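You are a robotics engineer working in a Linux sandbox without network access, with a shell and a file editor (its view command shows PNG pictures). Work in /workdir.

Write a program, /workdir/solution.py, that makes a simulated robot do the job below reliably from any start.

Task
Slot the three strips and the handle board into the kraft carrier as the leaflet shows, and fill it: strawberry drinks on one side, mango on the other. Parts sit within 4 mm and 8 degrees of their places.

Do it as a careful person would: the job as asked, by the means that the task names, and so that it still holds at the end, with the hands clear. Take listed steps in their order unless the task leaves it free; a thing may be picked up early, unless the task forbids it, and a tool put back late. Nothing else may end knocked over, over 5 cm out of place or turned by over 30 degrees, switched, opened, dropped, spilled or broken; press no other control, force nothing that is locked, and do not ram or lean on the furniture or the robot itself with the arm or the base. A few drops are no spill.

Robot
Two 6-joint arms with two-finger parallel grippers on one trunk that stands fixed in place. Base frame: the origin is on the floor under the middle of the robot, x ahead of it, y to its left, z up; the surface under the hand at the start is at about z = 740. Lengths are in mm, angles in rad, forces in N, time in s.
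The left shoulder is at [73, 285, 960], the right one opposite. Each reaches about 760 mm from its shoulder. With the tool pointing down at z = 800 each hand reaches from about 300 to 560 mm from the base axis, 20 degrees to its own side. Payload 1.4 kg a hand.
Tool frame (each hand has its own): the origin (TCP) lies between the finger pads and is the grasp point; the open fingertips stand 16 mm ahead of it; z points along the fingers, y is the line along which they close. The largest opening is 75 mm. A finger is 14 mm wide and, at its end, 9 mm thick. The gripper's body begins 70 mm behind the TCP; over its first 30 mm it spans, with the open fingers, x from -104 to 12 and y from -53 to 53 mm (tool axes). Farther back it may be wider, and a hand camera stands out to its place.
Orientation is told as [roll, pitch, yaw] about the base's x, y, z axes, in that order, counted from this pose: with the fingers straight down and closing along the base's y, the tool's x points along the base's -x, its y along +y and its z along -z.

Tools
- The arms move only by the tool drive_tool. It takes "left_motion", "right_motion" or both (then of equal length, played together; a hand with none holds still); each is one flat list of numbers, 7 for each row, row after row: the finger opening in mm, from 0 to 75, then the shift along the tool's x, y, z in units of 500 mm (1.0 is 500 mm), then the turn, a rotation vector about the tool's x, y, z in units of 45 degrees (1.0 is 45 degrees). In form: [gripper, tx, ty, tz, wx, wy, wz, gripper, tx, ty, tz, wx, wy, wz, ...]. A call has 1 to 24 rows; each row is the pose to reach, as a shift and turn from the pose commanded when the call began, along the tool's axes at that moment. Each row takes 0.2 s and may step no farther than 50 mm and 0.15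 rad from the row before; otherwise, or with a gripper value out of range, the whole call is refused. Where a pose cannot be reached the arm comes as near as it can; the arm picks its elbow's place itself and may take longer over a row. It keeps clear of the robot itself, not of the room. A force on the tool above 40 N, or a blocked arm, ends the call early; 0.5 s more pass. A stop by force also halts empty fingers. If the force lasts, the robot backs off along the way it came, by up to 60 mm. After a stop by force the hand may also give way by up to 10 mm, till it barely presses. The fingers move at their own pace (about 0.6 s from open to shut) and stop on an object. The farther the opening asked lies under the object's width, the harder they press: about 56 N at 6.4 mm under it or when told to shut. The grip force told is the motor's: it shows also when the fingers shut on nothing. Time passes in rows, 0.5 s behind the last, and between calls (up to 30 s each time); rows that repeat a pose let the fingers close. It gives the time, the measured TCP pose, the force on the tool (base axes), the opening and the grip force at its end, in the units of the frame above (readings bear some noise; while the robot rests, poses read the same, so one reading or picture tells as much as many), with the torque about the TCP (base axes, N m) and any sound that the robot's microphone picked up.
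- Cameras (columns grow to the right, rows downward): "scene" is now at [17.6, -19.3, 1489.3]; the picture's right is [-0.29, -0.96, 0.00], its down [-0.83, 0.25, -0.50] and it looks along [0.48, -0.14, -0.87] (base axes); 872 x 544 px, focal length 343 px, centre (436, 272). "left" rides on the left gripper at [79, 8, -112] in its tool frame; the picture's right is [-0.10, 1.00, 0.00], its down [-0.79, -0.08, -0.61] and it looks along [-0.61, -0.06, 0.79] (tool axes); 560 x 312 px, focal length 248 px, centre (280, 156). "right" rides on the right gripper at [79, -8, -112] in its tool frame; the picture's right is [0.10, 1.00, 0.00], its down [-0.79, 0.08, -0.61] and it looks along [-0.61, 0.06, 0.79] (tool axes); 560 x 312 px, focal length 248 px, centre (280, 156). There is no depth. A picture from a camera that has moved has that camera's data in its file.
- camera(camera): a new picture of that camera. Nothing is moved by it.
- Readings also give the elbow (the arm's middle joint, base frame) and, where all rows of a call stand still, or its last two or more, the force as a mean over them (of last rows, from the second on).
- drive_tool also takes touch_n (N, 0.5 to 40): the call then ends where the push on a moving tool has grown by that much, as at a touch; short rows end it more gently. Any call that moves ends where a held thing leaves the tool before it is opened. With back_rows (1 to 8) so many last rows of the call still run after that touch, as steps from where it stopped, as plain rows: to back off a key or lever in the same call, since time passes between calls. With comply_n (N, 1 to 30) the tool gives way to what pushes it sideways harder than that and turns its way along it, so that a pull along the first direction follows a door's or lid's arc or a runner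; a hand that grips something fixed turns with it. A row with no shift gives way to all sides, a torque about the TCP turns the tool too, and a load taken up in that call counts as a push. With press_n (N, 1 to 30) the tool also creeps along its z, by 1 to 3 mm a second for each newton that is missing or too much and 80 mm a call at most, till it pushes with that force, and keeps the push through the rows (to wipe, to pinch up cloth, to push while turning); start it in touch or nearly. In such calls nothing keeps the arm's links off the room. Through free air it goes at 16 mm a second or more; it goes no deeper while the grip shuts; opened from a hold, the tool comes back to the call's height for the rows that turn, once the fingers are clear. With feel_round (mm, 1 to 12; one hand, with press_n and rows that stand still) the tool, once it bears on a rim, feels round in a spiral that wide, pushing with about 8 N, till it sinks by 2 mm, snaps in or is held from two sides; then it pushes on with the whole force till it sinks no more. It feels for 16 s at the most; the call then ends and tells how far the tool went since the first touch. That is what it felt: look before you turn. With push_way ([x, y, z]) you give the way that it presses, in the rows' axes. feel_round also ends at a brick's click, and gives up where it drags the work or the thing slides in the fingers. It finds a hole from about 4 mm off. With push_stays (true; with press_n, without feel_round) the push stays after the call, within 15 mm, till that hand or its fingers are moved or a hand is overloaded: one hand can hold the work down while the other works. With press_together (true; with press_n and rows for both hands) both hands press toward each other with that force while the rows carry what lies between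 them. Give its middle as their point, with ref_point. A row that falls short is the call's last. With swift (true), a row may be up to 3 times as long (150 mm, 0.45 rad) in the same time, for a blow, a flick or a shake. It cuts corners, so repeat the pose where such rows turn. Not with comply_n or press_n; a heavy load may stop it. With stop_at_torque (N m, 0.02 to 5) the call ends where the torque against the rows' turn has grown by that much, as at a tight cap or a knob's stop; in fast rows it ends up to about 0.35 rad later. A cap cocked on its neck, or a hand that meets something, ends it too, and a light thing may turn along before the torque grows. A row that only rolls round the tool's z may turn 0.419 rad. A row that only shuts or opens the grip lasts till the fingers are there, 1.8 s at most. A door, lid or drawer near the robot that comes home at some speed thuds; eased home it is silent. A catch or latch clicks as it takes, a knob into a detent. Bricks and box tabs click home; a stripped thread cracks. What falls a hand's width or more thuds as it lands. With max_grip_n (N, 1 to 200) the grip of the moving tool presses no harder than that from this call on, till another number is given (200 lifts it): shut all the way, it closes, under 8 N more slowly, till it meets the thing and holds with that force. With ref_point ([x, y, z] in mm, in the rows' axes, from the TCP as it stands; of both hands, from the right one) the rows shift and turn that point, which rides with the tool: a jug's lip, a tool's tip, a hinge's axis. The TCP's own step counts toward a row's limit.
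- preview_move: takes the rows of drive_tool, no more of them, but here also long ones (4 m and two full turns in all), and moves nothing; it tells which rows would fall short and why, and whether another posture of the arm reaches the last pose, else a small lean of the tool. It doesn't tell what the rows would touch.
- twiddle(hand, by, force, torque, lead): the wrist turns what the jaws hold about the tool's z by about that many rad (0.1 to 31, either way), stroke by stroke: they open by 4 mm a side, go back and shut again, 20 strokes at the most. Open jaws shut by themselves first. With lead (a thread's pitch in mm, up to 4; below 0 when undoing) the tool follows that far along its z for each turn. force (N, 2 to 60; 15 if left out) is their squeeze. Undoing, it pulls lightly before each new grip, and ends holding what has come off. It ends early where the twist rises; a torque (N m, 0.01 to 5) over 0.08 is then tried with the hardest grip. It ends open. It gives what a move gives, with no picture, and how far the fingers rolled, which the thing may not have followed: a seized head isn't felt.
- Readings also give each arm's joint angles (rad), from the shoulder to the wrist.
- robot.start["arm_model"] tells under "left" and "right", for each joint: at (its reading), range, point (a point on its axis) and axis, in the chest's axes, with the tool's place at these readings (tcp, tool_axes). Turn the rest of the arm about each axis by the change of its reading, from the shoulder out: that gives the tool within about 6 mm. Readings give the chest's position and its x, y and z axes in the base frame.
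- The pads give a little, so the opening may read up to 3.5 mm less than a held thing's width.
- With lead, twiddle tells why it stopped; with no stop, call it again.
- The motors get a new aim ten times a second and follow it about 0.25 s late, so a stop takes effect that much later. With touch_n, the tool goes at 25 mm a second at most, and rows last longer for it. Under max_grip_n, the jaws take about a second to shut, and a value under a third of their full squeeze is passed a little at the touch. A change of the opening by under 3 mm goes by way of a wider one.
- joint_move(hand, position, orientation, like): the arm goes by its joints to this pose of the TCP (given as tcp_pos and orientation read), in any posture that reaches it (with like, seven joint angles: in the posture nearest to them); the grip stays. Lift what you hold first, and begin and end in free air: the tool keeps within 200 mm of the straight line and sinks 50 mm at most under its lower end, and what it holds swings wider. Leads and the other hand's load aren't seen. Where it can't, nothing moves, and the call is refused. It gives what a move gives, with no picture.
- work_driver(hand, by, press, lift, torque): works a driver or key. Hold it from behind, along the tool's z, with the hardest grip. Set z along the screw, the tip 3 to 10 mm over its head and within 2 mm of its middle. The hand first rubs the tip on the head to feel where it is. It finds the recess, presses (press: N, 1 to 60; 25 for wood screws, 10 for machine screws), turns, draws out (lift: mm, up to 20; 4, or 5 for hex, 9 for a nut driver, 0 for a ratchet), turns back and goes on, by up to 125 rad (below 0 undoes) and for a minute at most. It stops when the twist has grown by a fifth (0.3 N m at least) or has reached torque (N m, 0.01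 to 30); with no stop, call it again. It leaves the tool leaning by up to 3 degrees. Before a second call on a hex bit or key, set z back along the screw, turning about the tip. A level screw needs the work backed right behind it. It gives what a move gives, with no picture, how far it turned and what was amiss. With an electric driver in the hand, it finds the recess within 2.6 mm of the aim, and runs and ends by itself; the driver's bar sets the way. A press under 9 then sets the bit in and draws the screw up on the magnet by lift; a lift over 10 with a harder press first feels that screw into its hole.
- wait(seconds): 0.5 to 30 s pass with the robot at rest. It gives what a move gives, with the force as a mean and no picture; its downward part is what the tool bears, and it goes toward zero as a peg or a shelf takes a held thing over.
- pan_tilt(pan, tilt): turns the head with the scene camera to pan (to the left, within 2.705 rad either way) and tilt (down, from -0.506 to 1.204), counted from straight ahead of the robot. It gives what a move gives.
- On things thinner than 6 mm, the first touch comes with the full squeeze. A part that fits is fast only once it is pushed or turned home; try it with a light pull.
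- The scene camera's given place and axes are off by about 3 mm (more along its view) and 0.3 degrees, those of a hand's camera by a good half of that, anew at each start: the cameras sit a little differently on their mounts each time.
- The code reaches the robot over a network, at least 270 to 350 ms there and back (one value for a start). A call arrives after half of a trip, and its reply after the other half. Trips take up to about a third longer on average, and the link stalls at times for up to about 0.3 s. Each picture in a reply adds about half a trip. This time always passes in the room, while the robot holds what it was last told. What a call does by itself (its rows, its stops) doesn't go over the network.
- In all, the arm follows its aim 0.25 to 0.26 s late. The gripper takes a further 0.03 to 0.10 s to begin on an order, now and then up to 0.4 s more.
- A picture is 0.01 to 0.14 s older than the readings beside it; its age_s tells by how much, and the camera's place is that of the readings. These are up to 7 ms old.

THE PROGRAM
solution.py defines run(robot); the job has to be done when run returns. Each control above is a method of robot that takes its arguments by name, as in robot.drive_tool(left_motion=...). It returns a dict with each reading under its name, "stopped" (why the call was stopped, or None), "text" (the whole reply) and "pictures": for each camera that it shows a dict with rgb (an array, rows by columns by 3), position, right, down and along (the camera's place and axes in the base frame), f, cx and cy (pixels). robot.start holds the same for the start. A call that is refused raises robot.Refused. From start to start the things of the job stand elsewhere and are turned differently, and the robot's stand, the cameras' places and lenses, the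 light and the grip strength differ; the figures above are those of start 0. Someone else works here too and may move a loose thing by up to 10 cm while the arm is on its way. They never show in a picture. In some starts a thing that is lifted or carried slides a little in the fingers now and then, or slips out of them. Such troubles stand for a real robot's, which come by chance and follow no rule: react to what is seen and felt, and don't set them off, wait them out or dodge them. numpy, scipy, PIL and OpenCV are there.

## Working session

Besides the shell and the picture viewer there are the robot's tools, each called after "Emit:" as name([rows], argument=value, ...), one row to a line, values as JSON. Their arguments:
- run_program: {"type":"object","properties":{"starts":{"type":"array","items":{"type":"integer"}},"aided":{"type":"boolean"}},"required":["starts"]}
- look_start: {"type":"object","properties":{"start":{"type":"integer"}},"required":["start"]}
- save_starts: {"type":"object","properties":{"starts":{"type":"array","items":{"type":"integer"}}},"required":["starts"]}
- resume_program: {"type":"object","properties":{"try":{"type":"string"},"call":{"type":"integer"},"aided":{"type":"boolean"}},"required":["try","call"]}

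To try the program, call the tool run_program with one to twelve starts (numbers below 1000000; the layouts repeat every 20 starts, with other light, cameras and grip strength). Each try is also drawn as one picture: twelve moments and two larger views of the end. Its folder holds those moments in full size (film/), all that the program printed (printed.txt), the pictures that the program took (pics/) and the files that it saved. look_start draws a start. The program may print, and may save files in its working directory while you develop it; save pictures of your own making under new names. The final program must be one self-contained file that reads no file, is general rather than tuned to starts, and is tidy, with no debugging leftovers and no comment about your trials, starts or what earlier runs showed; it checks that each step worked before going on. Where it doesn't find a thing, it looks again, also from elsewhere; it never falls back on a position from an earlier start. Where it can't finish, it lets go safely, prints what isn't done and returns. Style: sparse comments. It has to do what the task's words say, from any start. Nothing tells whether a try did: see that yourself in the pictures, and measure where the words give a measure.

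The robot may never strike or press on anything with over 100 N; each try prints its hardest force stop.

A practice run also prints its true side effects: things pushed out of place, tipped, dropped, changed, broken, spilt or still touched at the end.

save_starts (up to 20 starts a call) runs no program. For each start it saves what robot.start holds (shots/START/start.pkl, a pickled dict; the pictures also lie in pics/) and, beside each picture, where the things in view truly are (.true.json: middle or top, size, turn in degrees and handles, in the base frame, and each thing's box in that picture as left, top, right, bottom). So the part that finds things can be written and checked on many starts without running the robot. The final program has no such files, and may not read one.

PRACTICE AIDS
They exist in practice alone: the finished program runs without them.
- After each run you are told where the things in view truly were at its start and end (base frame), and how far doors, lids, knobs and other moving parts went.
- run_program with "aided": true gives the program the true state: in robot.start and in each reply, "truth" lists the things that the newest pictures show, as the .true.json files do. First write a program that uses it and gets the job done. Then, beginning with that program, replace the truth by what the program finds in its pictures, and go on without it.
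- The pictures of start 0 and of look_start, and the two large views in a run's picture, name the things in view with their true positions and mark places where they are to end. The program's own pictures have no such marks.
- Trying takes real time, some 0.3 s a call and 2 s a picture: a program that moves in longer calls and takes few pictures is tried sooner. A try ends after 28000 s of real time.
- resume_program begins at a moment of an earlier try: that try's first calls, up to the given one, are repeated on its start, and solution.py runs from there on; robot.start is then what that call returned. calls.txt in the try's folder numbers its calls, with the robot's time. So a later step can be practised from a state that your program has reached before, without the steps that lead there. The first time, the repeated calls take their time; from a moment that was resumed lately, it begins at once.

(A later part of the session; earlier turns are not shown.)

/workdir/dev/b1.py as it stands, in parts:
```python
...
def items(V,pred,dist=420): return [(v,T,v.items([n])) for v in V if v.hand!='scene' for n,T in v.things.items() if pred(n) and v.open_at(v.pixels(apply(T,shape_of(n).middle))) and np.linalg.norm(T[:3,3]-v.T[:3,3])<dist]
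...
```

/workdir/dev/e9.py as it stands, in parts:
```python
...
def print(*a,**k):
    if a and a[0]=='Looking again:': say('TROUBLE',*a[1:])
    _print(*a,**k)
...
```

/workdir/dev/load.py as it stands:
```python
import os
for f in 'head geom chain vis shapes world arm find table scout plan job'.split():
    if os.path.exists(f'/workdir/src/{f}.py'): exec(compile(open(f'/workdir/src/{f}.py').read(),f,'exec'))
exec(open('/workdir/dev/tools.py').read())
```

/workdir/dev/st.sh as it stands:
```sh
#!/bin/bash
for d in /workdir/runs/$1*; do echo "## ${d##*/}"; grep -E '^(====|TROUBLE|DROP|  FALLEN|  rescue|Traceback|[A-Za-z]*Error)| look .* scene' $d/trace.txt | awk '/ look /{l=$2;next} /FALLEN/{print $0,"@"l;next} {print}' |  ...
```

```bash
cd /workdir && dev/st.sh 060_start291 && dev/st.sh 060_start294 && grep -n "DROP" -A60 runs/060_start294/trace.txt | cut -c1-200 | head -120
```

```text
## 060_start291
PICK strip0 l; INSERT strip0 l; PICK strip1 l; INSERT strip1 l; PICK strip2 l; INSERT strip2 l; DROP (('travel'), 0.579080302304526) 13 24
TROUBLE a part slipped out of the fingers
 FALLEN STRIP card 1 [511.7 13.2 755. ] axis [ 0.7 -0.7 -0. ] 0.93/27 truth off 9 cpu 2 @32
 FALLEN STRIP card 2 [515.3 13.9 751.7] axis [ 0.7 -0.7 0. ] 0.82/88 truth off 9 cpu 4 @32
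 rescue 
TROUBLE the next part is not to be seen, or out of reach
 rescue 
TROUBLE the next part is not to be seen, or out of reach
 rescue 
TROUBLE the next part is not to be seen, or out of reach
 rescue 
TROUBLE the next part is not to be seen, or out of reach
 rescue 
TROUBLE the next part is not to be seen, or out of reach
 rescue 
TROUBLE the next part is not to be seen, or out of reach

## 060_start294
PICK strip0 l; INSERT strip0 l; PICK strip1 l; DROP (('lift'), 0.24775775487314045) 1 8
INSERT strip1 l; TROUBLE the part in the fingers is not as it should be
INSERT strip1 l; TROUBLE the part in the fingers is not as it should be
INSERT strip1 l; TROUBLE the part in the fingers is not as it should be
INSERT strip1 l; TROUBLE the part in the fingers is not as it should be
INSERT strip1 l; TROUBLE the part in the fingers is not as it should be
INSERT strip1 l; TROUBLE the part in the fingers is not as it should be
INSERT strip1 l; TROUBLE the part in the fingers is not as it should be

157:DROP (np.str_('lift'), 0.24775775487314045) 1 8
158-  slide left [308.3  72.7 869.6] err [-0.3 -0.7 -0.9] 0.2° F [0.3, 0.2, -1.2] w 0.5
159- look 18 left call 59
160-     strip1 FAIL 0.17/52 0.24/48 
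161-     strip1 ok 0.17/52 0.54/60 0.56/58 [0.33 2.78 -9.42 | -3.1 5.5 0.0]
162-CHECKPOINT 59 cpu 36
163-==== INSERT strip1 left
164- travel right [ 235. -410.  985.] yaw -23 tilt 6 miss 2.9
165- travel left [ 305.6 -103.5  908.5] yaw 0 tilt 15 miss 1.2
166- look 19 left call 62
167-     locate ok 0.71/866 [-0.26 -0.96 0.30 | 0.1 -0.0 0.1]
168-     strip0 none 0.51/43 
169-     carrier ok 0.75/171 0.75/171 [-1.89 0.25 1.19 | -0.1 0.1 0.2]
170-     strip1 FAIL 0.23/58 0.27/36 
171-     strip1 FAIL 0.23/58 0.35/63 
172-TROUBLE the part in the fingers is not as it should be
173-CHECKPOINT 62 cpu 38
174-  jaws left 0.0 -> 0.5
175-  jaws right 75.0 -> 74.9
176- travel left [389.3  16.8 933.7] yaw 23 tilt 15 miss 1.9
177- look 20 scene call 66
178-     carrier ok 0.65/111 [0.17 0.08 -0.24 | -0.0 0.0 -0.0]
179-     rack ok 0.72/52 [0.32 -0.50 0.00 | 0.0 0.0 0.3]
180-     s0 ok 0.78/58 [0.04 -0.00 0.08 | -0.0 -0.0 -0.0]
181-     s2 ok 0.72/54 [-0.03 0.00 0.08 | -0.0 -0.0 -0.0]
182-     m0 ok 0.76/47 [0.03 -0.04 0.02 | -0.0 -0.0 -0.0]
183-     m1 ok 0.76/46 [0.06 0.12 -0.07 | -0.0 -0.0 0.0]
184-     m2 ok 0.74/46 [0.02 -0.06 0.03 | -0.0 -0.0 -0.0]
185-     m3 ok 0.74/47 [0.01 -0.01 0.06 | -0.0 -0.0 -0.0]
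186-CHECKPOINT 66 cpu 41
187-==== INSERT strip1 left
188- travel left [ 305.5 -103.4  908.4] yaw 0 tilt 15 miss 1.9
189- look 21 left call 68
190-     locate ok 0.72/852 [0.14 -0.52 0.67 | 0.1 0.2 0.1]
191-     strip0 FAIL 0.47/42 
192-     carrier ok 0.75/168 0.75/171 [-0.85 -1.04 0.47 | -0.1 0.0 -0.1]
193-     strip1 FAIL 0.22/35 0.27/36 
194-     strip1 FAIL 0.22/35 0.37/36 
195-TROUBLE the part in the fingers is not as it should be
196-CHECKPOINT 68 cpu 43
197-  jaws left 0.0 -> 0.5
198-  jaws right 75.0 -> 74.9
199- travel left [399.3 -41.1 933.6] yaw -7 tilt 15 miss 2.8
200- look 22 scene call 73
201-     carrier ok 0.66/111 [-0.75 -0.10 -0.32 | -0.0 0.0 0.0]
202-     rack ok 0.67/54 [-0.36 -0.20 0.20 | 0.0 0.0 -0.0]
203-     s0 ok 0.77/53 [-0.28 0.00 0.02 | -0.0 -0.0 -0.0]
204-     s2 ok 0.76/52 [-0.29 0.26 -0.07 | -0.0 0.0 -0.0]
205-     s3 ok 0.74/47 [-0.02 0.19 0.04 | 0.0 -0.0 0.0]
206-     m0 ok 0.78/47 [0.03 -0.04 0.04 | -0.0 -0.0 -0.0]
207-     m1 ok 0.79/45 [-0.03 0.14 -0.00 | -0.0 -0.0 0.0]
208-     m2 ok 0.76/46 [0.09 -0.13 0.07 | -0.0 -0.0 0.0]
209-     m3 ok 0.75/45 [-0.01 -0.02 0.06 | -0.0 0.0 0.0]
210- look 23 right call 75
211-     fingers ok 0.97/68 [0.02 -0.01 -0.09 | 0.0 -0.0 -0.0]
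212-     locate ok 0.80/411 [-0.56 1.19 1.21 | -0.5 -0.1 -0.1]
213-     strip0 ok 0.74/45 0.75/45 [-0.77 -2.04 -1.69 | -0.4 -0.1 0.3]
214-     carrier ok 0.82/207 [-1.55 -0.45 -0.73 | 0.1 0.0 -0.2]
215-     s3 ok 0.87/44 [0.08 -0.17 0.01 | 0.0 0.0 -0.0]
216-     m1 ok 0.86/62 [-0.23 0.05 -0.04 | 0.0 0.1 -0.0]
217- travel right [ 235. -410.  985.] yaw -23 tilt 6 miss 3.7
```

```bash
cd /workdir && cat dev/v1.py dev/ld.py dev/v11.py; ls runs/060_start291 runs/060_start294
```

```text
import sys,pickle,cv2,numpy as np,glob
run=sys.argv[1]; ks=list(map(int,sys.argv[2:]))
P=pickle.load(open(glob.glob('/workdir/runs/%s*'%run)[0]+'/pics.pkl','rb'))
ims=[]
for k in ks:
    im=cv2.imdecode(P[k]['pic']['rgb'],1)[...,::-1].copy()
    im=cv2.resize(im,(840,468),interpolation=cv2.INTER_CUBIC)
    cv2.putText(im,'%d %s call %d'%(k,P[k]['hand'],P[k]['call']),(5,20),0,.7,(0,0,255),2); ims.append(im)
while len(ims)%2: ims.append(np.zeros_like(ims[0]))
cv2.imwrite('/workdir/tmp/v.png',np.vstack([np.hstack(ims[i:i+2]) for i in range(0,len(ims),2)]))
exec(open('/workdir/dev/load.py').read())
def state(run,n):
    class U(pickle.Unpickler):
        def persistent_load(s,k): return R if k=='robot' else globals()[k]
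        def find_class(s,m,n): return globals()[n] if n in globals() and m.startswith('<') else super().find_class(m,n)
    class R: pass
    d=glob.glob('/workdir/runs/%s*'%run)[0]
    j,R.start,_=U(open(d+'/state%d.pkl'%n,'rb')).load(); return j
exec(open('/workdir/dev/ld.py').read())
for run,n in (('059_start260',187),('059_start260',210),('059_start260',228),('058_start232',243),('058_start254',307)):
    j=state(run,n); P=pics('/workdir/runs/'+run); j.shifts=Counter()
    e=[e for e in P if e['hand']=='scene' and e['call']<=n][-1]
    e=dict(e,pic=dict(e['pic'],rgb=cv2.imdecode(e['pic']['rgb'],1)))
    def look(a=None):
        v=View(e['pic'],j.head); j.mask(v); return v
    j.look=look
    p=[p for p in j.parts if p.known and p.parent is j.carrier and not j.seated(p)][0]
    t=time.time()
    print(run,n,p.local[:3,3],p.local[:3,2],[T[0,3] for T in j.open_seats([b for b in j.bottles['strawberry'] if b is not p and not j.seated(b)][0])])
    for v,a,G in j.rescues(p,p.T):
        if v>USELESS: print('  ',round(v,1),a.hand,G[:3,3],j.leads_on(p,a,G),[len(s) for s,_,_ in j.rests(look(),a,p,G,span(BOTTLE,G))])
    r=next(filter(None,j.choices())); print('   ->',r[0] is p,r[1].hand,r[2][:3,3],round(time.time()-t))
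runs/060_start291:
calls.txt
falls.pkl
film
film.png
joints.pkl
pics
pics.pkl
printed.txt
solution.py
state0.pkl
state101.pkl
state109.pkl
state121.pkl
state127.pkl
state13.pkl
state131.pkl
state142.pkl
state148.pkl
state22.pkl
state42.pkl
state50.pkl
state90.pkl
state98.pkl
trace.txt

runs/060_start294:
calls.txt
film
film.png
joints.pkl
pics
pics.pkl
printed.txt
solution.py
state0.pkl
state101.pkl
state111.pkl
state113.pkl
state118.pkl
state120.pkl
state13.pkl
state21.pkl
state51.pkl
state59.pkl
state62.pkl
state66.pkl
state68.pkl
state78.pkl
state80.pkl
state86.pkl
state92.pkl
state99.pkl
trace.txt
```

```bash
cd /workdir && python dev/v1.py 060_start294 17 18 19 21 && sed -n 135,158p runs/060_start294/trace.txt | cut -c1-200; cat src/arm.py
```

```text
     locate ok 0.70/476 [0.19 0.17 -0.14 | -0.0 0.0 0.0]
     strip1 ok 0.65/51 0.65/51 [0.28 -0.46 0.08 | 0.1 -0.0 0.1]
     strip2 ok 0.75/51 [0.08 -0.08 -0.32 | -0.0 0.0 -0.0]
     rack ok 0.62/148 [-0.03 0.08 -0.82 | 0.1 0.2 -0.1]
     strip0 ok 0.73/21 [0.22 -0.04 0.10 | 0.0 -0.0 0.0]
     carrier ok 0.79/46 [0.06 0.04 0.18 | -0.0 -0.0 0.1]
     board ok 0.78/147 [-0.45 -0.06 0.54 | -0.1 0.0 0.2]
     stand ok 0.77/182 [-0.07 0.04 0.16 | 0.0 -0.0 0.1]
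     s1 ok 0.80/81 [-0.05 0.00 0.09 | -0.0 0.0 -0.0]
     s3 ok 0.83/17 [0.03 0.02 -0.02 | 0.0 0.0 0.0]
  slide left [309.3  72.8 810.9] err [ 0.4 -0.2  0.6] 0.2° F [0.1, 0.4, 0.0] w 22.2
 look 17 left call 55
     strip1 ok 0.63/63 [0.59 -0.82 0.18 | -0.0 -0.0 -0.1]
     strip2 ok 0.77/62 [0.13 -0.09 -0.10 | 0.0 0.0 -0.0]
     rack ok 0.65/176 [0.06 0.14 -0.37 | 0.1 0.1 -0.0]
     strip0 ok 0.70/20 [0.18 0.05 -0.14 | -0.0 0.0 0.0]
     carrier ok 0.77/31 [-0.02 0.06 -0.04 | -0.0 0.0 0.0]
     board ok 0.82/139 [-0.15 -0.07 -0.08 | -0.0 0.0 0.1]
     stand ok 0.82/181 [-0.03 0.01 -0.03 | 0.0 0.0 0.0]
     s1 ok 0.82/50 [-0.03 0.00 0.03 | -0.0 0.0 -0.0]
  slide left [309.   72.8 794.9] err [-0.9  0.3 -0.1] 0.1° F [0.9, -0.2, 1.0] w 22.2
  jaws left 0 -> 1.0
DROP (np.str_('lift'), 0.24775775487314045) 1 8
  slide left [308.3  72.7 869.6] err [-0.3 -0.7 -0.9] 0.2° F [0.3, 0.2, -1.2] w 0.5


class Arm:
    """One arm: where its hand truly is, and moves that make up for the friction in its joints."""
    OFFSET, PLAY = np.array([22, 18, 18, 32, 30, 50]) * 1e-3, np.array([2, 3, 3, 3, 3, 4]) * 1e-3
    GUARD = guard_balls()

    def __init__(self, robot, belief, hand):
        self.robot, self.belief, self.hand = robot, belief, hand
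        self.side = 1 if hand == 'left' else -1
        self.chain, self.grip, self.ahead = Chain(robot.start, hand), 75.0, []
        self.load, self.span, self.setbacks = None, 0.0, 0
        self.rest = hand_pose((235, 410 * self.side, 985), .4 * self.side, .1)
        self.offset = belief.reserve(self.OFFSET)
        self.play, self.lash = belief.reserve(self.PLAY), belief.reserve([.003])[0]
        self.friction = np.ones(6)
        self.read, self.flank, self.cached = np.array(robot.start[hand + '_joint angles'])[self.chain.used], 0.0, None
        self.note(robot.start)
        self.aim = self.read.copy()
        self.mount = inverse(self.chain.forward(self.read)) @ camera_pose(robot.start['pictures'][hand])
        self.camera, self.fingers = Body(belief), Body(belief)
        self.fingers.put(np.eye(4), 0, self)
        self.camera.put(self.mount, spread_of(1.5, 1.5, 1.8, .17, .17, .17), self)

    @property
    def q(self):
        x = self.belief.x
        return self.read + x[self.offset] + x[self.play] - np.eye(6)[0] * x[self.lash] * self.flank

    def bearing(self, T):
        return np.arctan2(*(T[:3, 3] - self.chain.points[0])[1::-1])

    def as_read(self, q):
        return np.asarray(q) - self.belief.x[self.offset]

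    def frames(self):
        q = self.q
        if self.cached is None or (self.cached[0] != q).any():
            self.cached = q, [part[0] for part in self.chain.frames(q)]
        return self.cached[1]

    @property
    def T(self):
        return self.frames()[0]

    def jacobian(self):
        T, points, axes = self.frames()
        joints = np.vstack([(np.cross(axes, T[:3, 3] - points) @ T[:3, :3]).T, (axes @ T[:3, :3]).T])
        J = np.zeros((6, STATES))
        J[:, self.offset] = J[:, self.play] = joints
        J[:, self.lash] = -joints[:, 0] * self.flank
        return J

    def bulk(self, q):
        """Balls (x, y, z, radius) round the links and the hand, for each posture."""
        T, points, _ = self.chain.frames(q)
        links = [points[:, i] + (points[:, i + 1] - points[:, i]) * t
                 for i, n in enumerate((1, 4, 4, 1, 1)) for t in np.arange(n) / n]
        hand = carried(T, hand_bulk(self.width))
        return np.concatenate([np.dstack([np.stack(links, 1), np.full((len(T), len(links)), 48)]), hand], 1)

    def unsettle(self, amount):
        """Forgets part of what is known of the joints' play."""
        keep, belief = np.exp(-.5 * amount ** 2), self.belief
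        belief.x[self.play] *= keep
        belief.P[self.play] *= keep
        belief.P[:, self.play] *= keep
        belief.P[self.play, self.play] += (1 - keep ** 2) * self.PLAY ** 2

    def doubt(self, share):
        self.belief.P[self.offset, self.offset] += (share * self.OFFSET) ** 2

    def note_pose(self, T):
        read = self.chain.solve(T, self.read)[0][0]
        moved, self.read = read - self.read, read
        self.flank = np.clip(self.flank + moved[0] / .0035, -1, 1)
        self.unsettle(np.linalg.norm(moved) / .5 + min(.2, 40 * np.abs(moved).max()))

    def note(self, reply):
        R = Rotation.from_euler('xyz', reply[self.hand + '_orientation']).as_matrix()
        self.note_pose(pose(reply[self.hand + '_tcp_pos'], R @ DOWN))
        self.width, self.lift = reply[self.hand + '_gripper_width'], reply[self.hand + '_wrist_force'][2]

    def leeway(self, q):
        """How much nearer to the robot's own body the hand may come, for each posture."""
        T, points, _ = self.chain.frames(self.as_read(q))
        balls = carried(T, self.GUARD)
        trunk = gap(TRUNK, np.eye(4), balls[..., :3].reshape(-1, 3)).reshape(len(T), -1)
        shoulder = np.linalg.norm(balls[..., :3] - points[:, 1:2], axis=2) - 42
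        return (np.minimum(trunk, shoulder) - balls[..., 3]).min(1)

    def solve(self, goals):
        """True joint angles for the poses, and the room that is left to the joints' limits and the robot's body."""
        q, room = self.chain.solve(goals, offset=self.belief.x[self.offset])
        room[room > 0] = np.minimum(room[room > 0], (self.leeway(q)[room > 0] - 2) / 70)
        return q, room

    def send(self, aims, **options):
        """Commands rows of joint angles; returns whether they ran through."""
        for first in range(0, len(aims), 24):
            part, back = aims[first:first + 24], inverse(self.chain.forward(self.aim))
            rows = [[self.grip, *unstep(back @ T) / np.repeat([500, np.pi / 4], 3)] for T in self.chain.frames(part)[0]]
            reply = self.robot.drive_tool(**{self.hand + '_motion': np.ravel(rows).tolist()}, **options)
            self.note(reply)
            self.aim = part[-1].copy()
            if reply['stopped'] or 'out of reach' in reply['text']:
                self.aim = self.read.copy()
                return False
        return True

    def paced(self, aims):
        """The same rows, with more put in wherever a step is too long for one row."""
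        aims = np.vstack([self.aim, aims])
        T, out = self.chain.frames(aims)[0], []
        for a, b, A, B in zip(aims, aims[1:], T, T[1:]):
            d = unstep(inverse(A) @ B)
            n = int(max(np.linalg.norm(d[:3]) / 45, np.linalg.norm(d[3:]) / .14)) + 1
            out.append(np.linspace(a, b, n + 1)[1:])
        return np.vstack(out)

    def band(self, q):
        """How far each joint stays behind its aim; the shoulder's friction grows with the arm's reach."""
        T, points, _ = self.chain.frames(q)
        reach = np.linalg.norm((T[0, :3, 3] - 130 * T[0, :3, 2] - points[0, 1])[:2])
        return self.friction * np.array([4, .039 * max(reach, 170), 7.3, 5, 7.5, 7.5]) * 1e-3

    def follow(self, path, free=True, **options):
        """Runs along true joint angles; each joint's aim leads it by its dead band."""
        start, lash, x = self.read, abs(self.belief.x[self.lash]), self.belief.x
        last, way, aims, band = self.q, np.zeros(6), [], self.band(path[-1])
        rest = start + np.clip(self.aim - start, -band, band)
        for q in path:
            moving = np.abs(q - last) > .0009
            last, way = np.where(moving, q, last), np.where(moving, np.sign(q - last), way)
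            aim = last - x[self.offset] - x[self.play] + way * (band + np.eye(6)[0] * lash)
            aims.append(np.where(way == 0, rest, aim))
        if not self.send(self.paced(aims), **options):
            return False
        if free:
            lead = self.aim - self.read
            ran = (np.abs(self.read - start) > .003) & (way != 0)
            miss = np.where(ran, lead - way * band, lead - np.clip(lead, -1.3 * band, 1.3 * band))
            small = np.clip(miss, -.005, .005)
            self.aim -= miss - .7 * small
            self.friction = np.clip(self.friction + .06 * way * small * ran / band, .7, 1.5)
        return True

    def slide(self, goal, pace=25.0, **options):
        """Moves the hand along a straight line, pace mm to the row."""
        T = self.T
        d = unstep(inverse(T) @ goal)
        rows = int(max(np.linalg.norm(d[:3]) / pace, np.linalg.norm(d[3:]) / .08)) + 1
        t = np.linspace(0, 1, rows + 1 + (rows > 1))[1:]
        poses = np.array([T @ step(d * s) for s in .5 * t + .25 * (1 - np.cos(np.pi * t))])
        return self.follow(self.chain.solve(poses, self.q)[0], **options)

    def miss(self, goal, point=(0, 0, 0), rise=1.0):
        """How far the point of the hand, and things 40 mm round it, are from the goal; height counts rise times."""
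        shift = (apply(goal, point) - apply(self.T, point)) * (1, 1, rise)
        return np.hypot(np.linalg.norm(shift), 40 * np.linalg.norm(turn_vector(goal[:3, :3].T @ self.T[:3, :3])))

    def settle(self, goal, within, point=(0, 0, 0), rise=1.0):
        """Brings the hand to the goal as nearly as it goes; returns whether nothing held it up."""
        for _ in range(4):
            if self.miss(goal, point, rise) < within:
                break
            if not self.slide(goal) or self.lift > 4.5 and self.T[2, 3] > goal[2, 3] + 2.5:
                return False
        return True

    def jaws(self, opening, **options):
        self.grip = float(opening)
        self.send(self.aim[None], **options)

    def holding(self):
        return max(self.span - 6, .45) < self.width < self.span + max(2.5, min(40 - self.span, self.span / 2))
```

View /workdir/tmp/v.png

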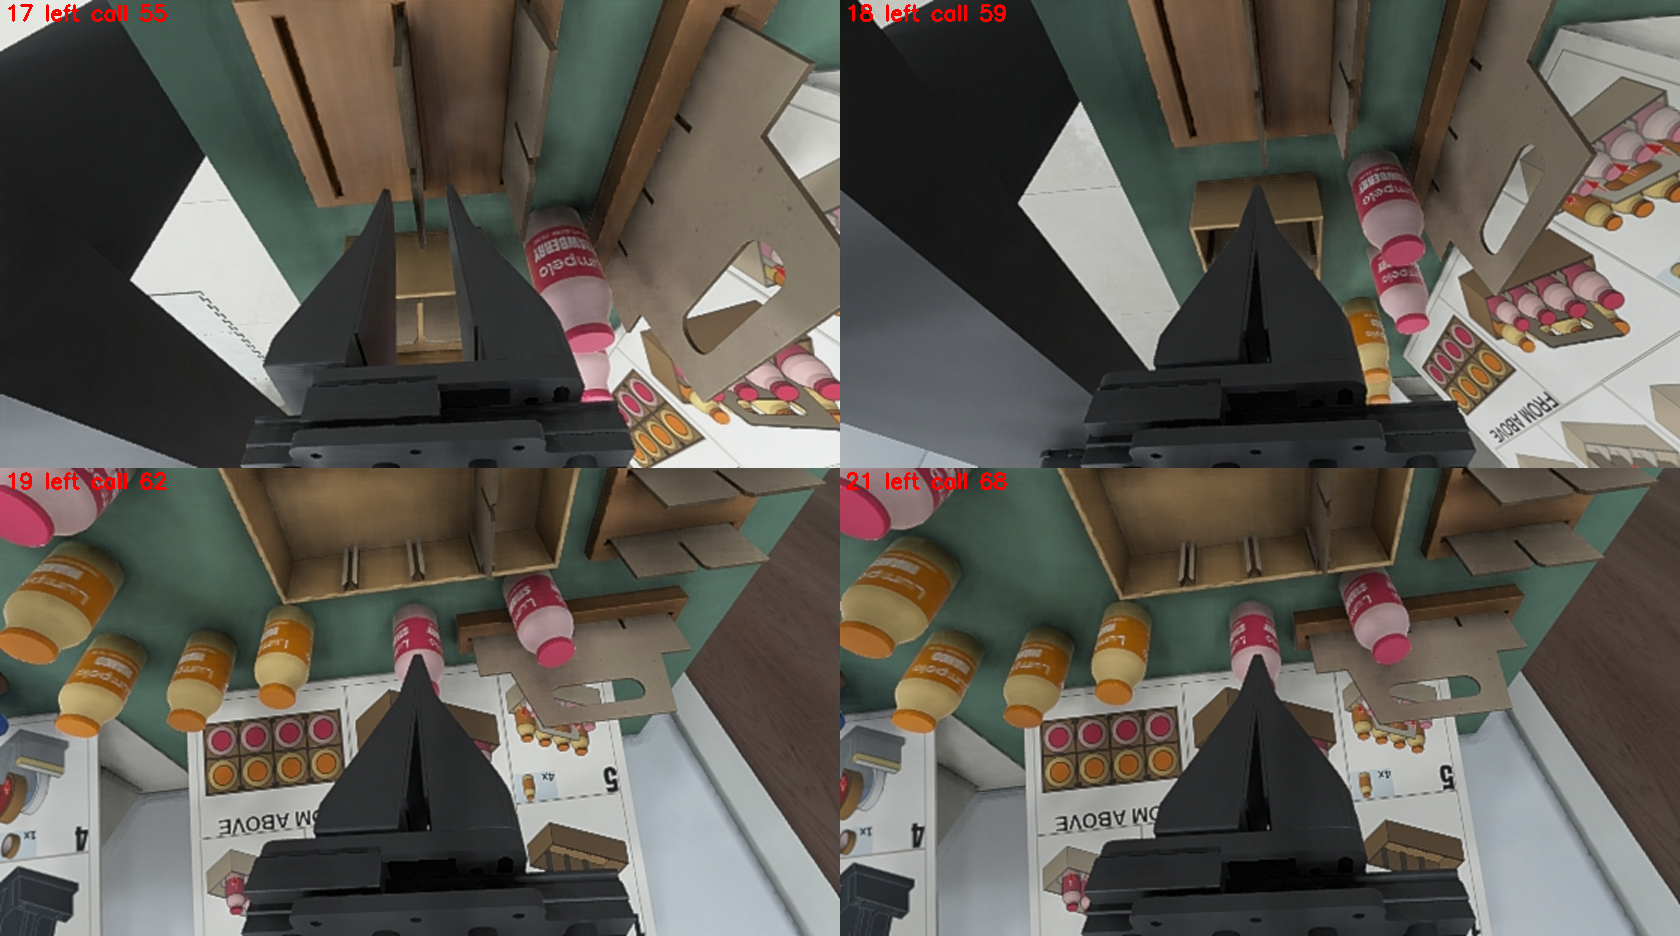

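```bash
cd /workdir && cat > dev/v12.py <<'EOF'
import glob,re,collections
rows=[]
for f in sorted(glob.glob('/workdir/runs/0[3-6]*/trace.txt')):
    W={'left':collections.Counter(),'right':collections.Counter()}
    for l in open(f):
        m=re.match(r'\s+slide (left|right) .* w ([-0-9.]+)$',l) or re.match(r'\s+jaws (left|right) 0(?:\.0)? -> ([-0-9.]+)$',l)
        if m and float(m[2])<3: W[m[1]][float(m[2])]+=1
    for h in W:
        if W[h] and (min(W[h])<.75 or len(W[h])>3): print(f.split('/')[-2],h,sorted(W[h].items()))
EOF
python dev/v12.py | tail -70; grep -n "gripper_width\|gripper_force" -r src
```

```text
036_start39 left [(1.3, 4), (1.4, 2), (1.7, 3), (1.9, 1), (2.1, 1)]
037_start38 right [(0.0, 3), (0.1, 2)]
039_start42 left [(0.9, 27), (1.0, 13), (1.1, 12), (1.2, 11)]
039_start46 right [(0.0, 2)]
040_start47 left [(0.8, 11), (0.9, 11), (1.1, 9), (1.2, 23)]
040_start49 left [(0.9, 16), (1.0, 35), (1.1, 12), (1.2, 14)]
040_start51 left [(0.8, 14), (1.0, 16), (1.1, 12), (1.3, 19)]
041_start56 left [(0.0, 2), (0.9, 9), (1.0, 9), (1.1, 11), (1.3, 11)]
042_start79 right [(0.0, 2), (0.3, 2)]
044_start61 left [(1.0, 9), (1.1, 15), (1.2, 9), (1.4, 11)]
044_start68 right [(0.0, 3), (0.1, 1)]
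045_start61 left [(0.9, 17), (1.0, 10), (1.1, 11), (1.2, 16)]
045_start61 right [(0.1, 2), (0.2, 2), (0.3, 1)]
045_start68 right [(0.0, 2)]
046_start62 right [(0.0, 1)]
047_start62 left [(0.8, 10), (1.1, 11), (1.2, 16), (1.4, 12)]
047_start62 right [(0.2, 2)]
047_start63 left [(0.9, 12), (1.0, 14), (1.1, 17), (1.2, 14)]
048_start64 right [(0.0, 3), (1.0, 2), (1.1, 13), (1.6, 12)]
048_start65 right [(0.0, 2), (1.1, 12), (1.4, 1)]
049_start64 right [(1.0, 22), (1.1, 17), (1.2, 27), (1.3, 16)]
050_start64 right [(0.1, 2), (0.2, 1), (0.8, 2), (1.0, 2), (1.2, 20)]
050_start66 left [(0.0, 2), (0.8, 2), (1.2, 22), (1.3, 2)]
050_start67 left [(0.0, 3), (0.8, 2), (0.9, 9), (1.1, 20), (1.3, 11)]
050_start69 left [(0.0, 1), (0.1, 2), (1.0, 11), (1.2, 9), (1.3, 2)]
053_start120 left [(0.9, 9), (1.0, 14), (1.1, 13), (1.3, 18)]
053_start122 left [(0.9, 12), (1.0, 16), (1.2, 12), (1.3, 11)]
053_start123 left [(0.9, 13), (1.1, 11), (1.2, 10), (1.3, 12)]
053_start126 left [(1.0, 11), (1.1, 16), (1.2, 21), (1.3, 13)]
053_start127 left [(0.9, 17), (1.0, 14), (1.1, 15), (1.3, 9)]
053_start128 left [(0.0, 2), (0.1, 2), (1.0, 13), (1.1, 9), (1.2, 25)]
055_start222 left [(0.7, 9), (0.8, 10), (1.1, 22)]
055_start224 right [(0.0, 3), (1.0, 24), (1.2, 31)]
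055_start231 left [(0.2, 2), (0.9, 34), (1.0, 1), (1.2, 19)]
058_start220 left [(0.0, 2), (0.8, 13), (0.9, 9), (1.0, 12), (1.2, 31), (1.5, 2)]
058_start220 right [(0.0, 2)]
058_start223 left [(0.0, 1), (0.3, 1), (0.9, 10), (1.0, 9), (1.1, 9), (1.4, 9)]
058_start225 left [(0.7, 23), (1.3, 2), (1.4, 18)]
058_start225 right [(0.0, 2), (0.9, 9), (1.0, 9)]
058_start228 right [(0.0, 3)]
058_start230 right [(0.0, 4), (0.1, 1), (1.0, 10)]
058_start232 right [(0.0, 2), (0.1, 4), (0.2, 1)]
058_start235 right [(0.0, 1), (0.1, 1), (1.1, 9)]
058_start237 left [(0.0, 2), (1.0, 18), (1.2, 13), (1.3, 13)]
058_start237 right [(0.0, 2)]
058_start251 right [(0.0, 1)]
058_start254 right [(0.0, 3), (0.1, 1), (0.2, 2), (1.2, 8), (1.3, 2)]
059_start260 right [(0.1, 4)]
059_start262 right [(0.0, 2), (0.1, 2)]
059_start263 left [(0.0, 4), (0.9, 26), (1.1, 35)]
059_start263 right [(0.0, 2)]
059_start265 right [(0.0, 2), (0.1, 2), (1.3, 10)]
059_start268 left [(0.2, 2), (0.8, 13), (0.9, 12), (1.0, 13), (1.1, 47)]
059_start268 right [(0.1, 4)]
059_start271 left [(0.1, 2), (0.8, 15), (1.0, 1), (1.2, 10), (1.3, 20), (1.4, 12)]
059_start271 right [(0.0, 2)]
059_start272 right [(0.1, 4)]
059_start274 right [(0.0, 6), (0.9, 9)]
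060_start280 left [(0.0, 2), (0.9, 23), (1.0, 14), (1.2, 9), (1.3, 13)]
060_start280 right [(0.1, 2), (0.2, 1)]
060_start283 left [(0.0, 8), (0.8, 13), (1.0, 26), (1.1, 28)]
060_start286 left [(0.0, 2), (0.4, 2), (0.8, 9), (0.9, 2), (1.0, 12), (1.1, 10)]
060_start286 right [(0.3, 2), (1.0, 10)]
060_start289 left [(0.2, 2), (0.9, 20), (1.1, 23), (1.3, 13)]
060_start289 right [(0.0, 1), (0.2, 1)]
060_start291 left [(0.0, 1), (0.8, 2), (1.0, 35)]
060_start294 left [(0.5, 10), (1.0, 1), (1.1, 18)]
060_start297 left [(0.0, 2), (0.9, 31), (1.0, 19), (1.1, 10)]
060_start297 right [(0.0, 2)]
060_start298 left [(0.0, 5), (0.9, 1), (1.0, 10), (1.1, 9), (1.3, 1), (1.4, 20)]
src/arm.py:82:        self.width, self.lift = reply[self.hand + '_gripper_width'], reply[self.hand + '_wrist_force'][2]
```

```bash
cd /workdir && cat src/table.py
```

```text
class Station:
    """The robot and the things on its table: looking at them, and moving between them."""
    MARGIN = 18.0

    def __init__(self, robot):
        self.robot, self.belief, self.things = robot, Belief(), []
        self.arms = [Arm(robot, self.belief, hand) for hand in ('left', 'right')]
        self.head, self.head_given = Body(self.belief), camera_pose(robot.start['pictures']['scene'])
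        self.head.put(self.head_given, spread_of(3, 3, 4, .35, .35, .35))
        self.random, self.clutter = np.random.default_rng(0), None

    def thing(self, shape):
        self.things.append(Body(self.belief, shape))
        return self.things[-1]

    def other(self, arm):
        return self.arms[arm is self.arms[0]]

    def busy(self):
        return next((arm for arm in self.arms if arm.load), None)

    def standing(self, but=()):
        things = [(thing.shape, thing.T) for thing in self.things if thing.known and thing not in but]
        return [(TRUNK, np.eye(4)), *things]

    def look(self, arm=None, masked=True):
        name = arm.hand if arm else 'scene'
        pic = self.robot.camera(camera=name)['pictures'][name]
        if arm:
            arm.note_pose(camera_pose(pic) @ inverse(arm.mount))
        else:
            self.head.local = camera_pose(pic) @ inverse(self.head_given) @ self.head.local
            self.head_given = camera_pose(pic)
        view = View(pic, arm.camera if arm else self.head)
        if masked:
            self.mask(view)
        return view

    def mask(self, view):
        view.T = view.camera.T
        for arm in self.arms:
            balls = () if view.camera is arm.camera else np.delete(arm.bulk(arm.q)[0], np.s_[11:-4], 0)
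            load = [apply(arm.load.T, arm.load.shape.skin)] if arm.load and view.camera is self.head else []
            view.cover([apply(arm.T, hull) for hull in hand_hulls(arm.width)] + load, balls)

    def whole(self, body):
        """The shape of a body together with what stands in it, and these things."""
        inside = [thing for thing in self.things if thing.known and thing.parent is body]
        return Group([(body.shape, np.eye(4))] + [(thing.shape, thing.local) for thing in inside]), [body] + inside

    def fit(self, view, body, shape, but, extra=0.0):
        """The best fit within what is believed of the body's pose, widened by the covariance extra."""
        view.T, J = view.camera.T, body.against(view.camera)
        root = np.linalg.cholesky(J @ self.belief.P @ J.T + extra + spread_of(.2, .2, .2, .1, .1, .1))
        return search(view, shape, body.T, root, self.standing(but))

    def measure(self, view, body, need=.45, jolt=None, shape=None, but=()):
        """Fits the body to the picture and learns from it; returns whether it was there (None if it can't tell).

        jolt is the covariance of a sudden shift, which is believed only where the picture speaks clearly for it.
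        """
        shape, but = shape or body.shape, [body, *but]
        fit = self.fit(view, body, shape, but)
        if jolt is not None and fit.share < .8:
            wide = self.fit(view, body, shape, but, jolt)
            if wide.score > fit.score + 2 + .06 * wide.count and wide.share > need + .1:
                body.loosen(jolt)
                fit = wide
        if fit.count < 12 or fit.share < need:
            return False if fit.count >= 12 and fit.share < .8 * need else None
        middle = pose(shape.middle)
        if fit.rough:
            floor = spread_of(1, 1, 1, .5, .5, .5, about=middle)
            self.belief.learn(body.against(view.camera), fit.info, fit.pull, floor)
            fit = self.fit(view, body, shape, but)
        if fit.share >= need:
            far = max(1, np.linalg.norm(apply(body.T, shape.middle) - view.T[:3, 3]) / 250)
            floor = spread_of(.15, .15, .2, .15, .15, .1, about=middle) * far ** 2
            self.belief.learn(body.against(view.camera), fit.info, fit.pull, floor)
        view.T = view.camera.T
        return True

    def locate(self, view, but=()):
        """Finds roughly where the camera is, from all that stands on the table taken as one rigid thing."""
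        things = [thing for thing in self.things if thing.known and thing.shape is not LEAFLET and thing not in but
                  and thing.parent not in self.arms]
        anchor = min(things, key=lambda thing: np.linalg.norm(thing.T[:3, 3] - apply(view.T, Z * 200)))
        shape = Group([(thing.shape, inverse(anchor.T) @ thing.T) for thing in things])
        fit = self.fit(view, anchor, shape, things, spread_of(1, 1, 1, .3, .3, .3))
        if fit.share < .42 or fit.count < 80:
            return False
        self.belief.learn(anchor.against(view.camera), fit.info, fit.pull, spread_of(2, 2, 2, .6, .6, .6))
        view.T = view.camera.T
        return True

    def clearance(self, arm, q, width=None, but=()):
        """For each posture, the room to the things, above all clutter, and to the other arm."""
        T, bulk = arm.chain.frames(q)[0], arm.bulk(q)
        balls = hand_balls(arm.grip if width is None else width)
        if arm.load and arm.load not in but:
            balls = np.vstack([balls, carried(arm.load.local[None], arm.load.shape.balls)[0]])
        balls = np.concatenate([carried(T, balls), bulk[:, 7:11]], 1)
        P, r = balls[..., :3].reshape(-1, 3), balls[..., 3].ravel()
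        lowest = P[:, 2] - r
        room = np.minimum(lowest - TABLE, self.clutter.gap(P) - r) if self.clutter else lowest - TABLE
        for shape, at in self.standing([*but, arm.load]):
            near = np.abs(apply(inverse(at), P) - shape.box[0]) < shape.box[1] + r[:, None] + 30
            near = near[:, 0] & near[:, 1] & near[:, 2]
            room[near] = np.minimum(room[near], gap(shape, at, P[near]) - r[near])
        other = self.other(arm)
        mine, others = arm.bulk(arm.as_read(q)), other.bulk(other.as_read([other.q, *other.ahead])).reshape(1, -1, 4)
        arms = np.minimum(apart(mine[:, 3:], others) - 22, arm.leeway(q) + 8)
        return np.c_[np.minimum(room.reshape(len(T), -1).min(1), 30), lowest.reshape(len(T), -1).min(1) - CLUTTER, arms]

    def route(self, arm, goal):
        """Joint angles on a free way to the posture goal, or None."""
        ends = np.array([arm.q, goal])
        poses, at_ends = arm.chain.frames(ends)[0], self.clearance(arm, ends)

        def slack(q):
            away = np.linalg.norm(arm.chain.frames(q)[0][:, None, :3, 3] - poses[:, :3, 3], axis=2)
            need = np.minimum((at_ends - 1.5 + .3 * away[..., None]).min(1), self.MARGIN)
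            return (self.clearance(arm, q) - need).min(1)

        def leg(a, b):
            return np.linspace(a, b, int(np.abs((b - a) * (1.5, 1.5, 1.2, 1, 1, .6)).max() / .045) + 2)[1:]

        if slack(leg(*ends)).min() >= 0:
            return ends
        lifted, room = arm.solve(np.array([raised(T, h) for T in poses for h in (25, 50, 80, 120)]))
        around = ends[0] + self.random.random((240, 1)).round(1) * (ends[1] - ends[0])
        around[:120] = np.repeat(ends, 60, 0)
        around += self.random.normal(0, (.1, .2, .2, .2, .05, .05), (240, 6)) * self.random.uniform(.2, 1.5, (240, 1))
        around[::3, 0] -= self.random.uniform(0, .8, 80)
        around = np.clip(around, arm.chain.low + .1, arm.chain.high - .1)
        nodes = np.vstack([lifted[room > .02], around[around[:, 2] > .45]])
        nodes = np.vstack([ends, nodes[slack(nodes) > 1]])
        cost = np.linalg.norm((nodes[:, None] - nodes) * (1.5, 1.5, 1.2, .7, .7, .3), axis=2)
        queue, came = [(0, 0, 0, 0)], {}
        for _ in range(500):
            while queue and queue[0][2] in came:
                heapq.heappop(queue)
            if not queue:
                break
            _, spent, i, before = heapq.heappop(queue)
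            if i and slack(leg(nodes[before], nodes[i])).min() < 0:
                continue
            came[i] = before
            if i == 1:
                way = [1]
                while way[0]:
                    way.insert(0, came[way[0]])
                return nodes[way]
            for j in range(len(nodes)):
                heapq.heappush(queue, (spent + cost[i, j] + 1.5 * cost[j, 1], spent + cost[i, j] + .05, j, i))
        return None

    def travel(self, arm, goal):
        q, room = arm.solve(goal)
        if room[0] < 0:
            raise Trouble(f'the {arm.hand} hand cannot reach {goal[:3, 3].round()}')
        if self.clearance(arm, q)[0, 2] < self.MARGIN:
            self.park(self.other(arm))
        way = self.route(arm, q[0])
        if way is None and not self.parked(self.other(arm)) and goal is not arm.rest:
            self.park(self.other(arm))
            way = self.route(arm, q[0])
        if way is None:
            raise Trouble(f'the {arm.hand} arm finds no free way to {goal[:3, 3].round()}')
        self.drive(arm, way)

    def drive(self, arm, way):
        rows = []
        for a, b in zip(way, way[1:]):
            t = np.linspace(0, 1, int(np.abs((b - a) * (1.4, 1.4, 1.2, 1, 1, .8)).max() / .085) + 3)[1:, None]
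            rows.append(a + (b - a) * (.4 * t + .3 * (1 - np.cos(np.pi * t))))
        if not arm.follow(np.vstack(rows)):
            self.check_load(arm)
            raise Trouble(f'the {arm.hand} arm was stopped on its way')
        self.check_load(arm)

    def check_load(self, arm):
        if arm.load and not arm.holding():
            raise Trouble('a part slipped out of the fingers')

    def parked(self, arm):
        return arm.miss(arm.rest) < 50

    def park(self, arm):
        if not arm.load and not self.parked(arm):
            self.travel(arm, arm.rest)

    def stand_by(self, arm, body):
        """Has a hand wait with its load well over the table, where it hides little round the body from the head."""
        height = arm.T[2, 3] + self.MARGIN + 8 - self.clearance(arm, arm.q)[0, 1]
        spots = self.random.uniform((250, -400, height), (520, 300, height), (1500, 3))
        spots = spots[self.clutter.inland(spots) > 70]
        poses = pose(spots) @ spun(self.random.uniform(-1.2, 1.2, len(spots))) @ pose(R=arm.T[:3, :3])
        q, room = arm.solve(poses)
        eye, bulk = self.head.T[:3, 3], arm.bulk(q)[:, :, None]
        rays = unit(apply(body.T, np.pad(grid((-120, -90), (120, 90), 60), ((0, 0), (0, 1)))) - eye)
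        covered = (np.linalg.norm(np.cross(bulk[..., :3] - eye, rays), axis=3) < bulk[..., 3]).any(1).mean(1)
        value = np.minimum(self.clutter.inland(spots), 120) / 150 - 3 * covered - .1 * np.abs(q - arm.q).sum(1)
        free = (room > .08) & (self.clearance(arm, q) > self.MARGIN + 2).all(1)
        if free.any():
            self.travel(arm, poses[free][value[free].argmax()])

    def headroom(self, arm, T, low, high, way=raised):
        """The highest pose, between low and high over T, up to which the hand can rise straight."""
        poses = np.array([way(T, height) for height in np.linspace(low, high, 8)])
        reachable = np.cumprod(arm.solve(poses)[1] > .025)
        return poses[max(reachable.sum() - 1, 0)]

    def lookouts(self, arm, points, distances, margin, stay):
        """Random free poses of the hand from which the points lie in its camera's field."""
        n, middle = 1500, points.mean(0)
        draw = lambda low, high: self.random.uniform(low, high, n)
        bearing = arm.bearing(pose(middle))
        poses = hand_pose(np.zeros(3), bearing + draw(-1.6, 1.6), draw(-.1, .9), draw(-.35, .35))
        view = View(self.robot.start['pictures'][arm.hand], arm.camera)
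        view.cover([apply(arm.T, hull) for hull in hand_hulls(arm.width)], rim=6)
        view.T = arm.camera.local
        aims = view.T[:3, 3] + view.rays(np.c_[draw(90, 470), draw(50, 180)]) * draw(*distances)[:, None]
        poses[:, :3, 3] = middle - (poses[:, :3, :3] @ aims[..., None])[..., 0]
        if stay:
            poses[0] = arm.T
        U = view.pixels((points - poses[:, None, :3, 3]) @ poses[:, :3, :3])
        poses = poses[(view.open_at(U).mean(1) > .7) & ((U > 8) & (U < view.size - 8)).all((1, 2))
                      & (poses[:, 2, 3] > CLUTTER + 25)]
        if arm.load:
            poses = poses[self.clutter.inland(poses[:, :3, 3]) > 70]
        if len(poses):
            q, room = arm.solve(poses)
            poses, q = poses[room > .12], q[room > .12]
        return list(poses[(self.clearance(arm, q) > (margin, 20, self.MARGIN + 4)).all(1)]) if len(poses) else []

    def take_view(self, arm, points, worth, distances, margin=25.0, stay=True):
        """Brings the hand's camera to where it sees the points best, by worth(view); returns whether it can."""
        poses, options, view = [], [], View(self.robot.start['pictures'][arm.hand], arm.camera)
        for _ in range(5):
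            if len(poses) < 30:
                poses += self.lookouts(arm, points, distances, margin, stay)
        for T in poses[:60]:
            view.T, view.free = T @ arm.camera.local, np.ones_like(view.free)
            other = self.other(arm)
            view.cover([apply(at, hull) for at, width in ((T, arm.width), (other.T, other.width))
                        for hull in hand_hulls(width)], np.delete(other.bulk(other.q)[0], np.s_[11:-4], 0))
            options.append((worth(view) + .4 * (arm.miss(T) < 1), T))
        barred = []
        for _, T in sorted(options, key=lambda option: -option[0]):
            if arm.miss(T) < 1:
                return True
            if len(barred) < 4 and all(np.linalg.norm((T - other)[:3, 3]) > 80 for other in barred):
                way = self.route(arm, arm.solve(T)[0][0])
                if way is not None:
                    self.drive(arm, way)
                    return True
                barred.append(T)
        return False

    def sharpness(self, view, body, alike=()):
        """How well a picture from there would fix the body's pose; edges in front of alike things count little."""
        mid, half = view.marks(body.shape, body.T, self.standing([body]), 10.0)
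        U, _, normals = view.normals(body.T, mid, half)
        scale = np.repeat([1, body.shape.radius / 2], 3)
        J = view.jacobian(body.T, mid, normals) @ carry(pose(-body.shape.middle)) / scale
        J[hidden(view.T[:3, 3], view.on_level(U, TABLE), alike)] *= .5
        return -np.log(np.trace(np.linalg.inv(J.T @ J + np.eye(6) / 9)))
```

```bash
cd /workdir && grep -c "not as it should" runs/0[4-6]*/printed.txt | grep -v ':0'; cat runs/05[3-9]*/printed.txt runs/060*/printed.txt | grep "Looking again" | sed 's/\[.*//' | sort | uniq -c | sort -rn; python dev/v1.py 060_start291 32 33 34 35; grep -n "TROUBLE a part slipped" -A60 runs/060_start291/trace.txt | cut -c1-170 | head -90
```

```text
runs/046_start62/printed.txt:1
runs/060_start294/printed.txt:7
     67 Looking again: a part slipped out of the fingers
     24 Looking again: the next part is not to be seen, or out of reach
     18 Looking again: a thing is not where it was
     17 Looking again: dumped
     10 Looking again: the hand does not get to a part
      7 Looking again: the part in the fingers is not as it should be
      4 Looking again: a part has turned in the fingers
      3 Looking again: there is no spot to put a part down on
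      2 Looking again: the fingers missed a part
      2 Looking again: a part would not go in
      2 Looking again: a card has left its slot
      1 Looking again: the carrier, the rack or the stand is not to be seen
253:TROUBLE a part slipped out of the fingers
254-CHECKPOINT 101 cpu 51
255-  jaws left 0.0 -> 0.0
256-  jaws left 14.5 -> 14.0
257-  slide left [412.7 -53.4 921.7] err [ 0.8 -0.6 -0.3] 0.4° F [-0.1, 1.4, -0.8] w 14.0
258-  jaws right 75.0 -> 74.9
259- travel left [235. 410. 985.] yaw 23 tilt 6 miss 1.7
260- look 32 scene call 107
261-     carrier ok 0.74/140 [1.17 -0.81 -0.00 | -0.0 0.0 0.1]
262-     rack ok 0.79/45 [0.24 -0.01 -0.20 | -0.0 -0.0 0.1]
263-     stand ok 0.65/80 [1.85 1.01 0.05 | -0.0 -0.0 0.7]
264-     s0 ok 0.89/71 [-0.04 -0.01 0.07 | -0.0 0.0 -0.0]
265-     s1 ok 0.77/69 [0.03 -0.01 0.01 | -0.0 -0.0 -0.0]
266-     s2 ok 0.79/65 [-0.05 0.04 -0.01 | -0.0 -0.0 -0.0]
267-     s3 ok 0.73/57 [-0.04 -0.01 -0.03 | 0.0 -0.0 0.0]
268-     m0 ok 0.79/70 [-0.07 0.00 0.04 | -0.0 -0.0 -0.0]
269-     m1 ok 0.82/59 [-0.04 0.08 0.00 | -0.0 -0.0 0.0]
270-     m2 ok 0.78/55 [-0.08 0.02 -0.06 | -0.0 -0.0 -0.0]
271-     m3 ok 0.80/49 [-0.01 0.00 0.01 | 0.0 -0.0 0.0]
272-  FALLEN STRIP card 1 [511.7  13.2 755. ] axis [ 0.7 -0.7 -0. ] 0.93/27 truth off 9 cpu 2
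273- look 33 right call 109
274-     locate ok 0.74/379 [0.55 -1.24 0.60 | 0.2 -0.0 -0.2]
275-     s2 ok 0.82/50 [0.88 -0.21 1.70 | -0.0 -0.1 0.1]
276-     m1 ok 0.81/65 [-0.01 0.01 0.30 | -0.1 0.0 0.0]
277-     m2 ok 0.79/82 [0.05 0.20 0.03 | 0.0 0.0 0.0]
278-  FALLEN STRIP card 2 [515.3  13.9 751.7] axis [ 0.7 -0.7  0. ] 0.82/88 truth off 9 cpu 4
279-     strip2 ok 0.82/88 0.82/88 [0.08 -0.35 0.11 | -0.2 0.1 0.3]
280-CHECKPOINT 109 cpu 61
281-  rescue 
282-TROUBLE the next part is not to be seen, or out of reach
283-CHECKPOINT 109 cpu 62
284-  jaws left 14.5 -> 14.0
285-  jaws right 75.0 -> 74.9
286-  slide right [465.4 -77.5 901.9] err [-1.  -0.7 -5.2] 0.3° F [-1.1, -0.3, -0.5] w 74.9
287- travel right [ 235. -410.  985.] yaw -23 tilt 6 miss 4.1
288- look 34 scene call 115
289-     carrier ok 0.79/140 [0.08 -0.27 0.11 | -0.0 0.0 -0.1]
290-     rack ok 0.85/50 [0.03 0.02 -0.30 | -0.0 -0.0 -0.0]
291-     stand ok 0.71/77 [-0.57 0.29 0.23 | -0.0 0.0 0.2]
292-     strip2 ok 0.95/28 [-0.22 -0.11 -0.16 | 0.0 0.0 -0.0]
293-     s0 ok 0.89/72 [-0.03 -0.13 0.08 | -0.0 -0.0 0.0]
294-     s1 ok 0.82/69 [0.10 -0.01 0.05 | -0.0 -0.0 0.0]
295-     s2 ok 0.77/65 [0.01 0.04 -0.01 | -0.0 -0.0 0.0]
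296-     s3 ok 0.77/66 [-0.04 0.01 0.02 | 0.0 -0.0 0.0]
297-     m0 ok 0.75/68 [-0.06 -0.04 0.02 | -0.0 -0.0 -0.0]
298-     m1 ok 0.73/54 [0.05 0.02 0.02 | -0.0 -0.0 0.0]
299-     m2 ok 0.71/55 [0.03 -0.00 -0.03 | -0.0 -0.0 0.0]
300-     m3 ok 0.80/45 [-0.10 -0.05 0.01 | 0.0 -0.0 -0.0]
301- look 35 right call 117
302-     fingers ok 0.87/68 [0.14 0.01 -0.28 | -0.0 0.0 0.0]
303-     locate ok 0.73/693 [-0.35 -0.39 -0.20 | 0.2 0.0 -0.1]
304-     strip0 none 0.57/40 
305-     strip1 ok 0.65/49 0.65/49 [0.27 0.23 -0.06 | 0.0 0.1 -0.2]
306-     carrier ok 0.75/280 [-0.27 0.23 -0.26 | -0.0 0.3 0.2]
307-     strip2 ok 0.83/39 [0.08 0.21 -0.54 | 0.0 0.2 -0.1]
308-     s2 ok 0.82/79 [-0.49 -0.46 0.55 | -0.1 0.0 -0.1]
309-     m1 ok 0.84/49 [-0.14 -0.20 0.48 | -0.1 -0.0 -0.0]
310- travel right [ 235. -410.  985.] yaw -23 tilt 6 miss 1.7
311- look 36 left call 121
312-     locate ok 0.77/614 [0.04 -0.09 0.40 | -0.1 0.1 -0.0]
313-     strip0 ok 0.77/41 0.77/41 [0.22 -0.11 -0.33 | 0.3 0.0 0.2]
```

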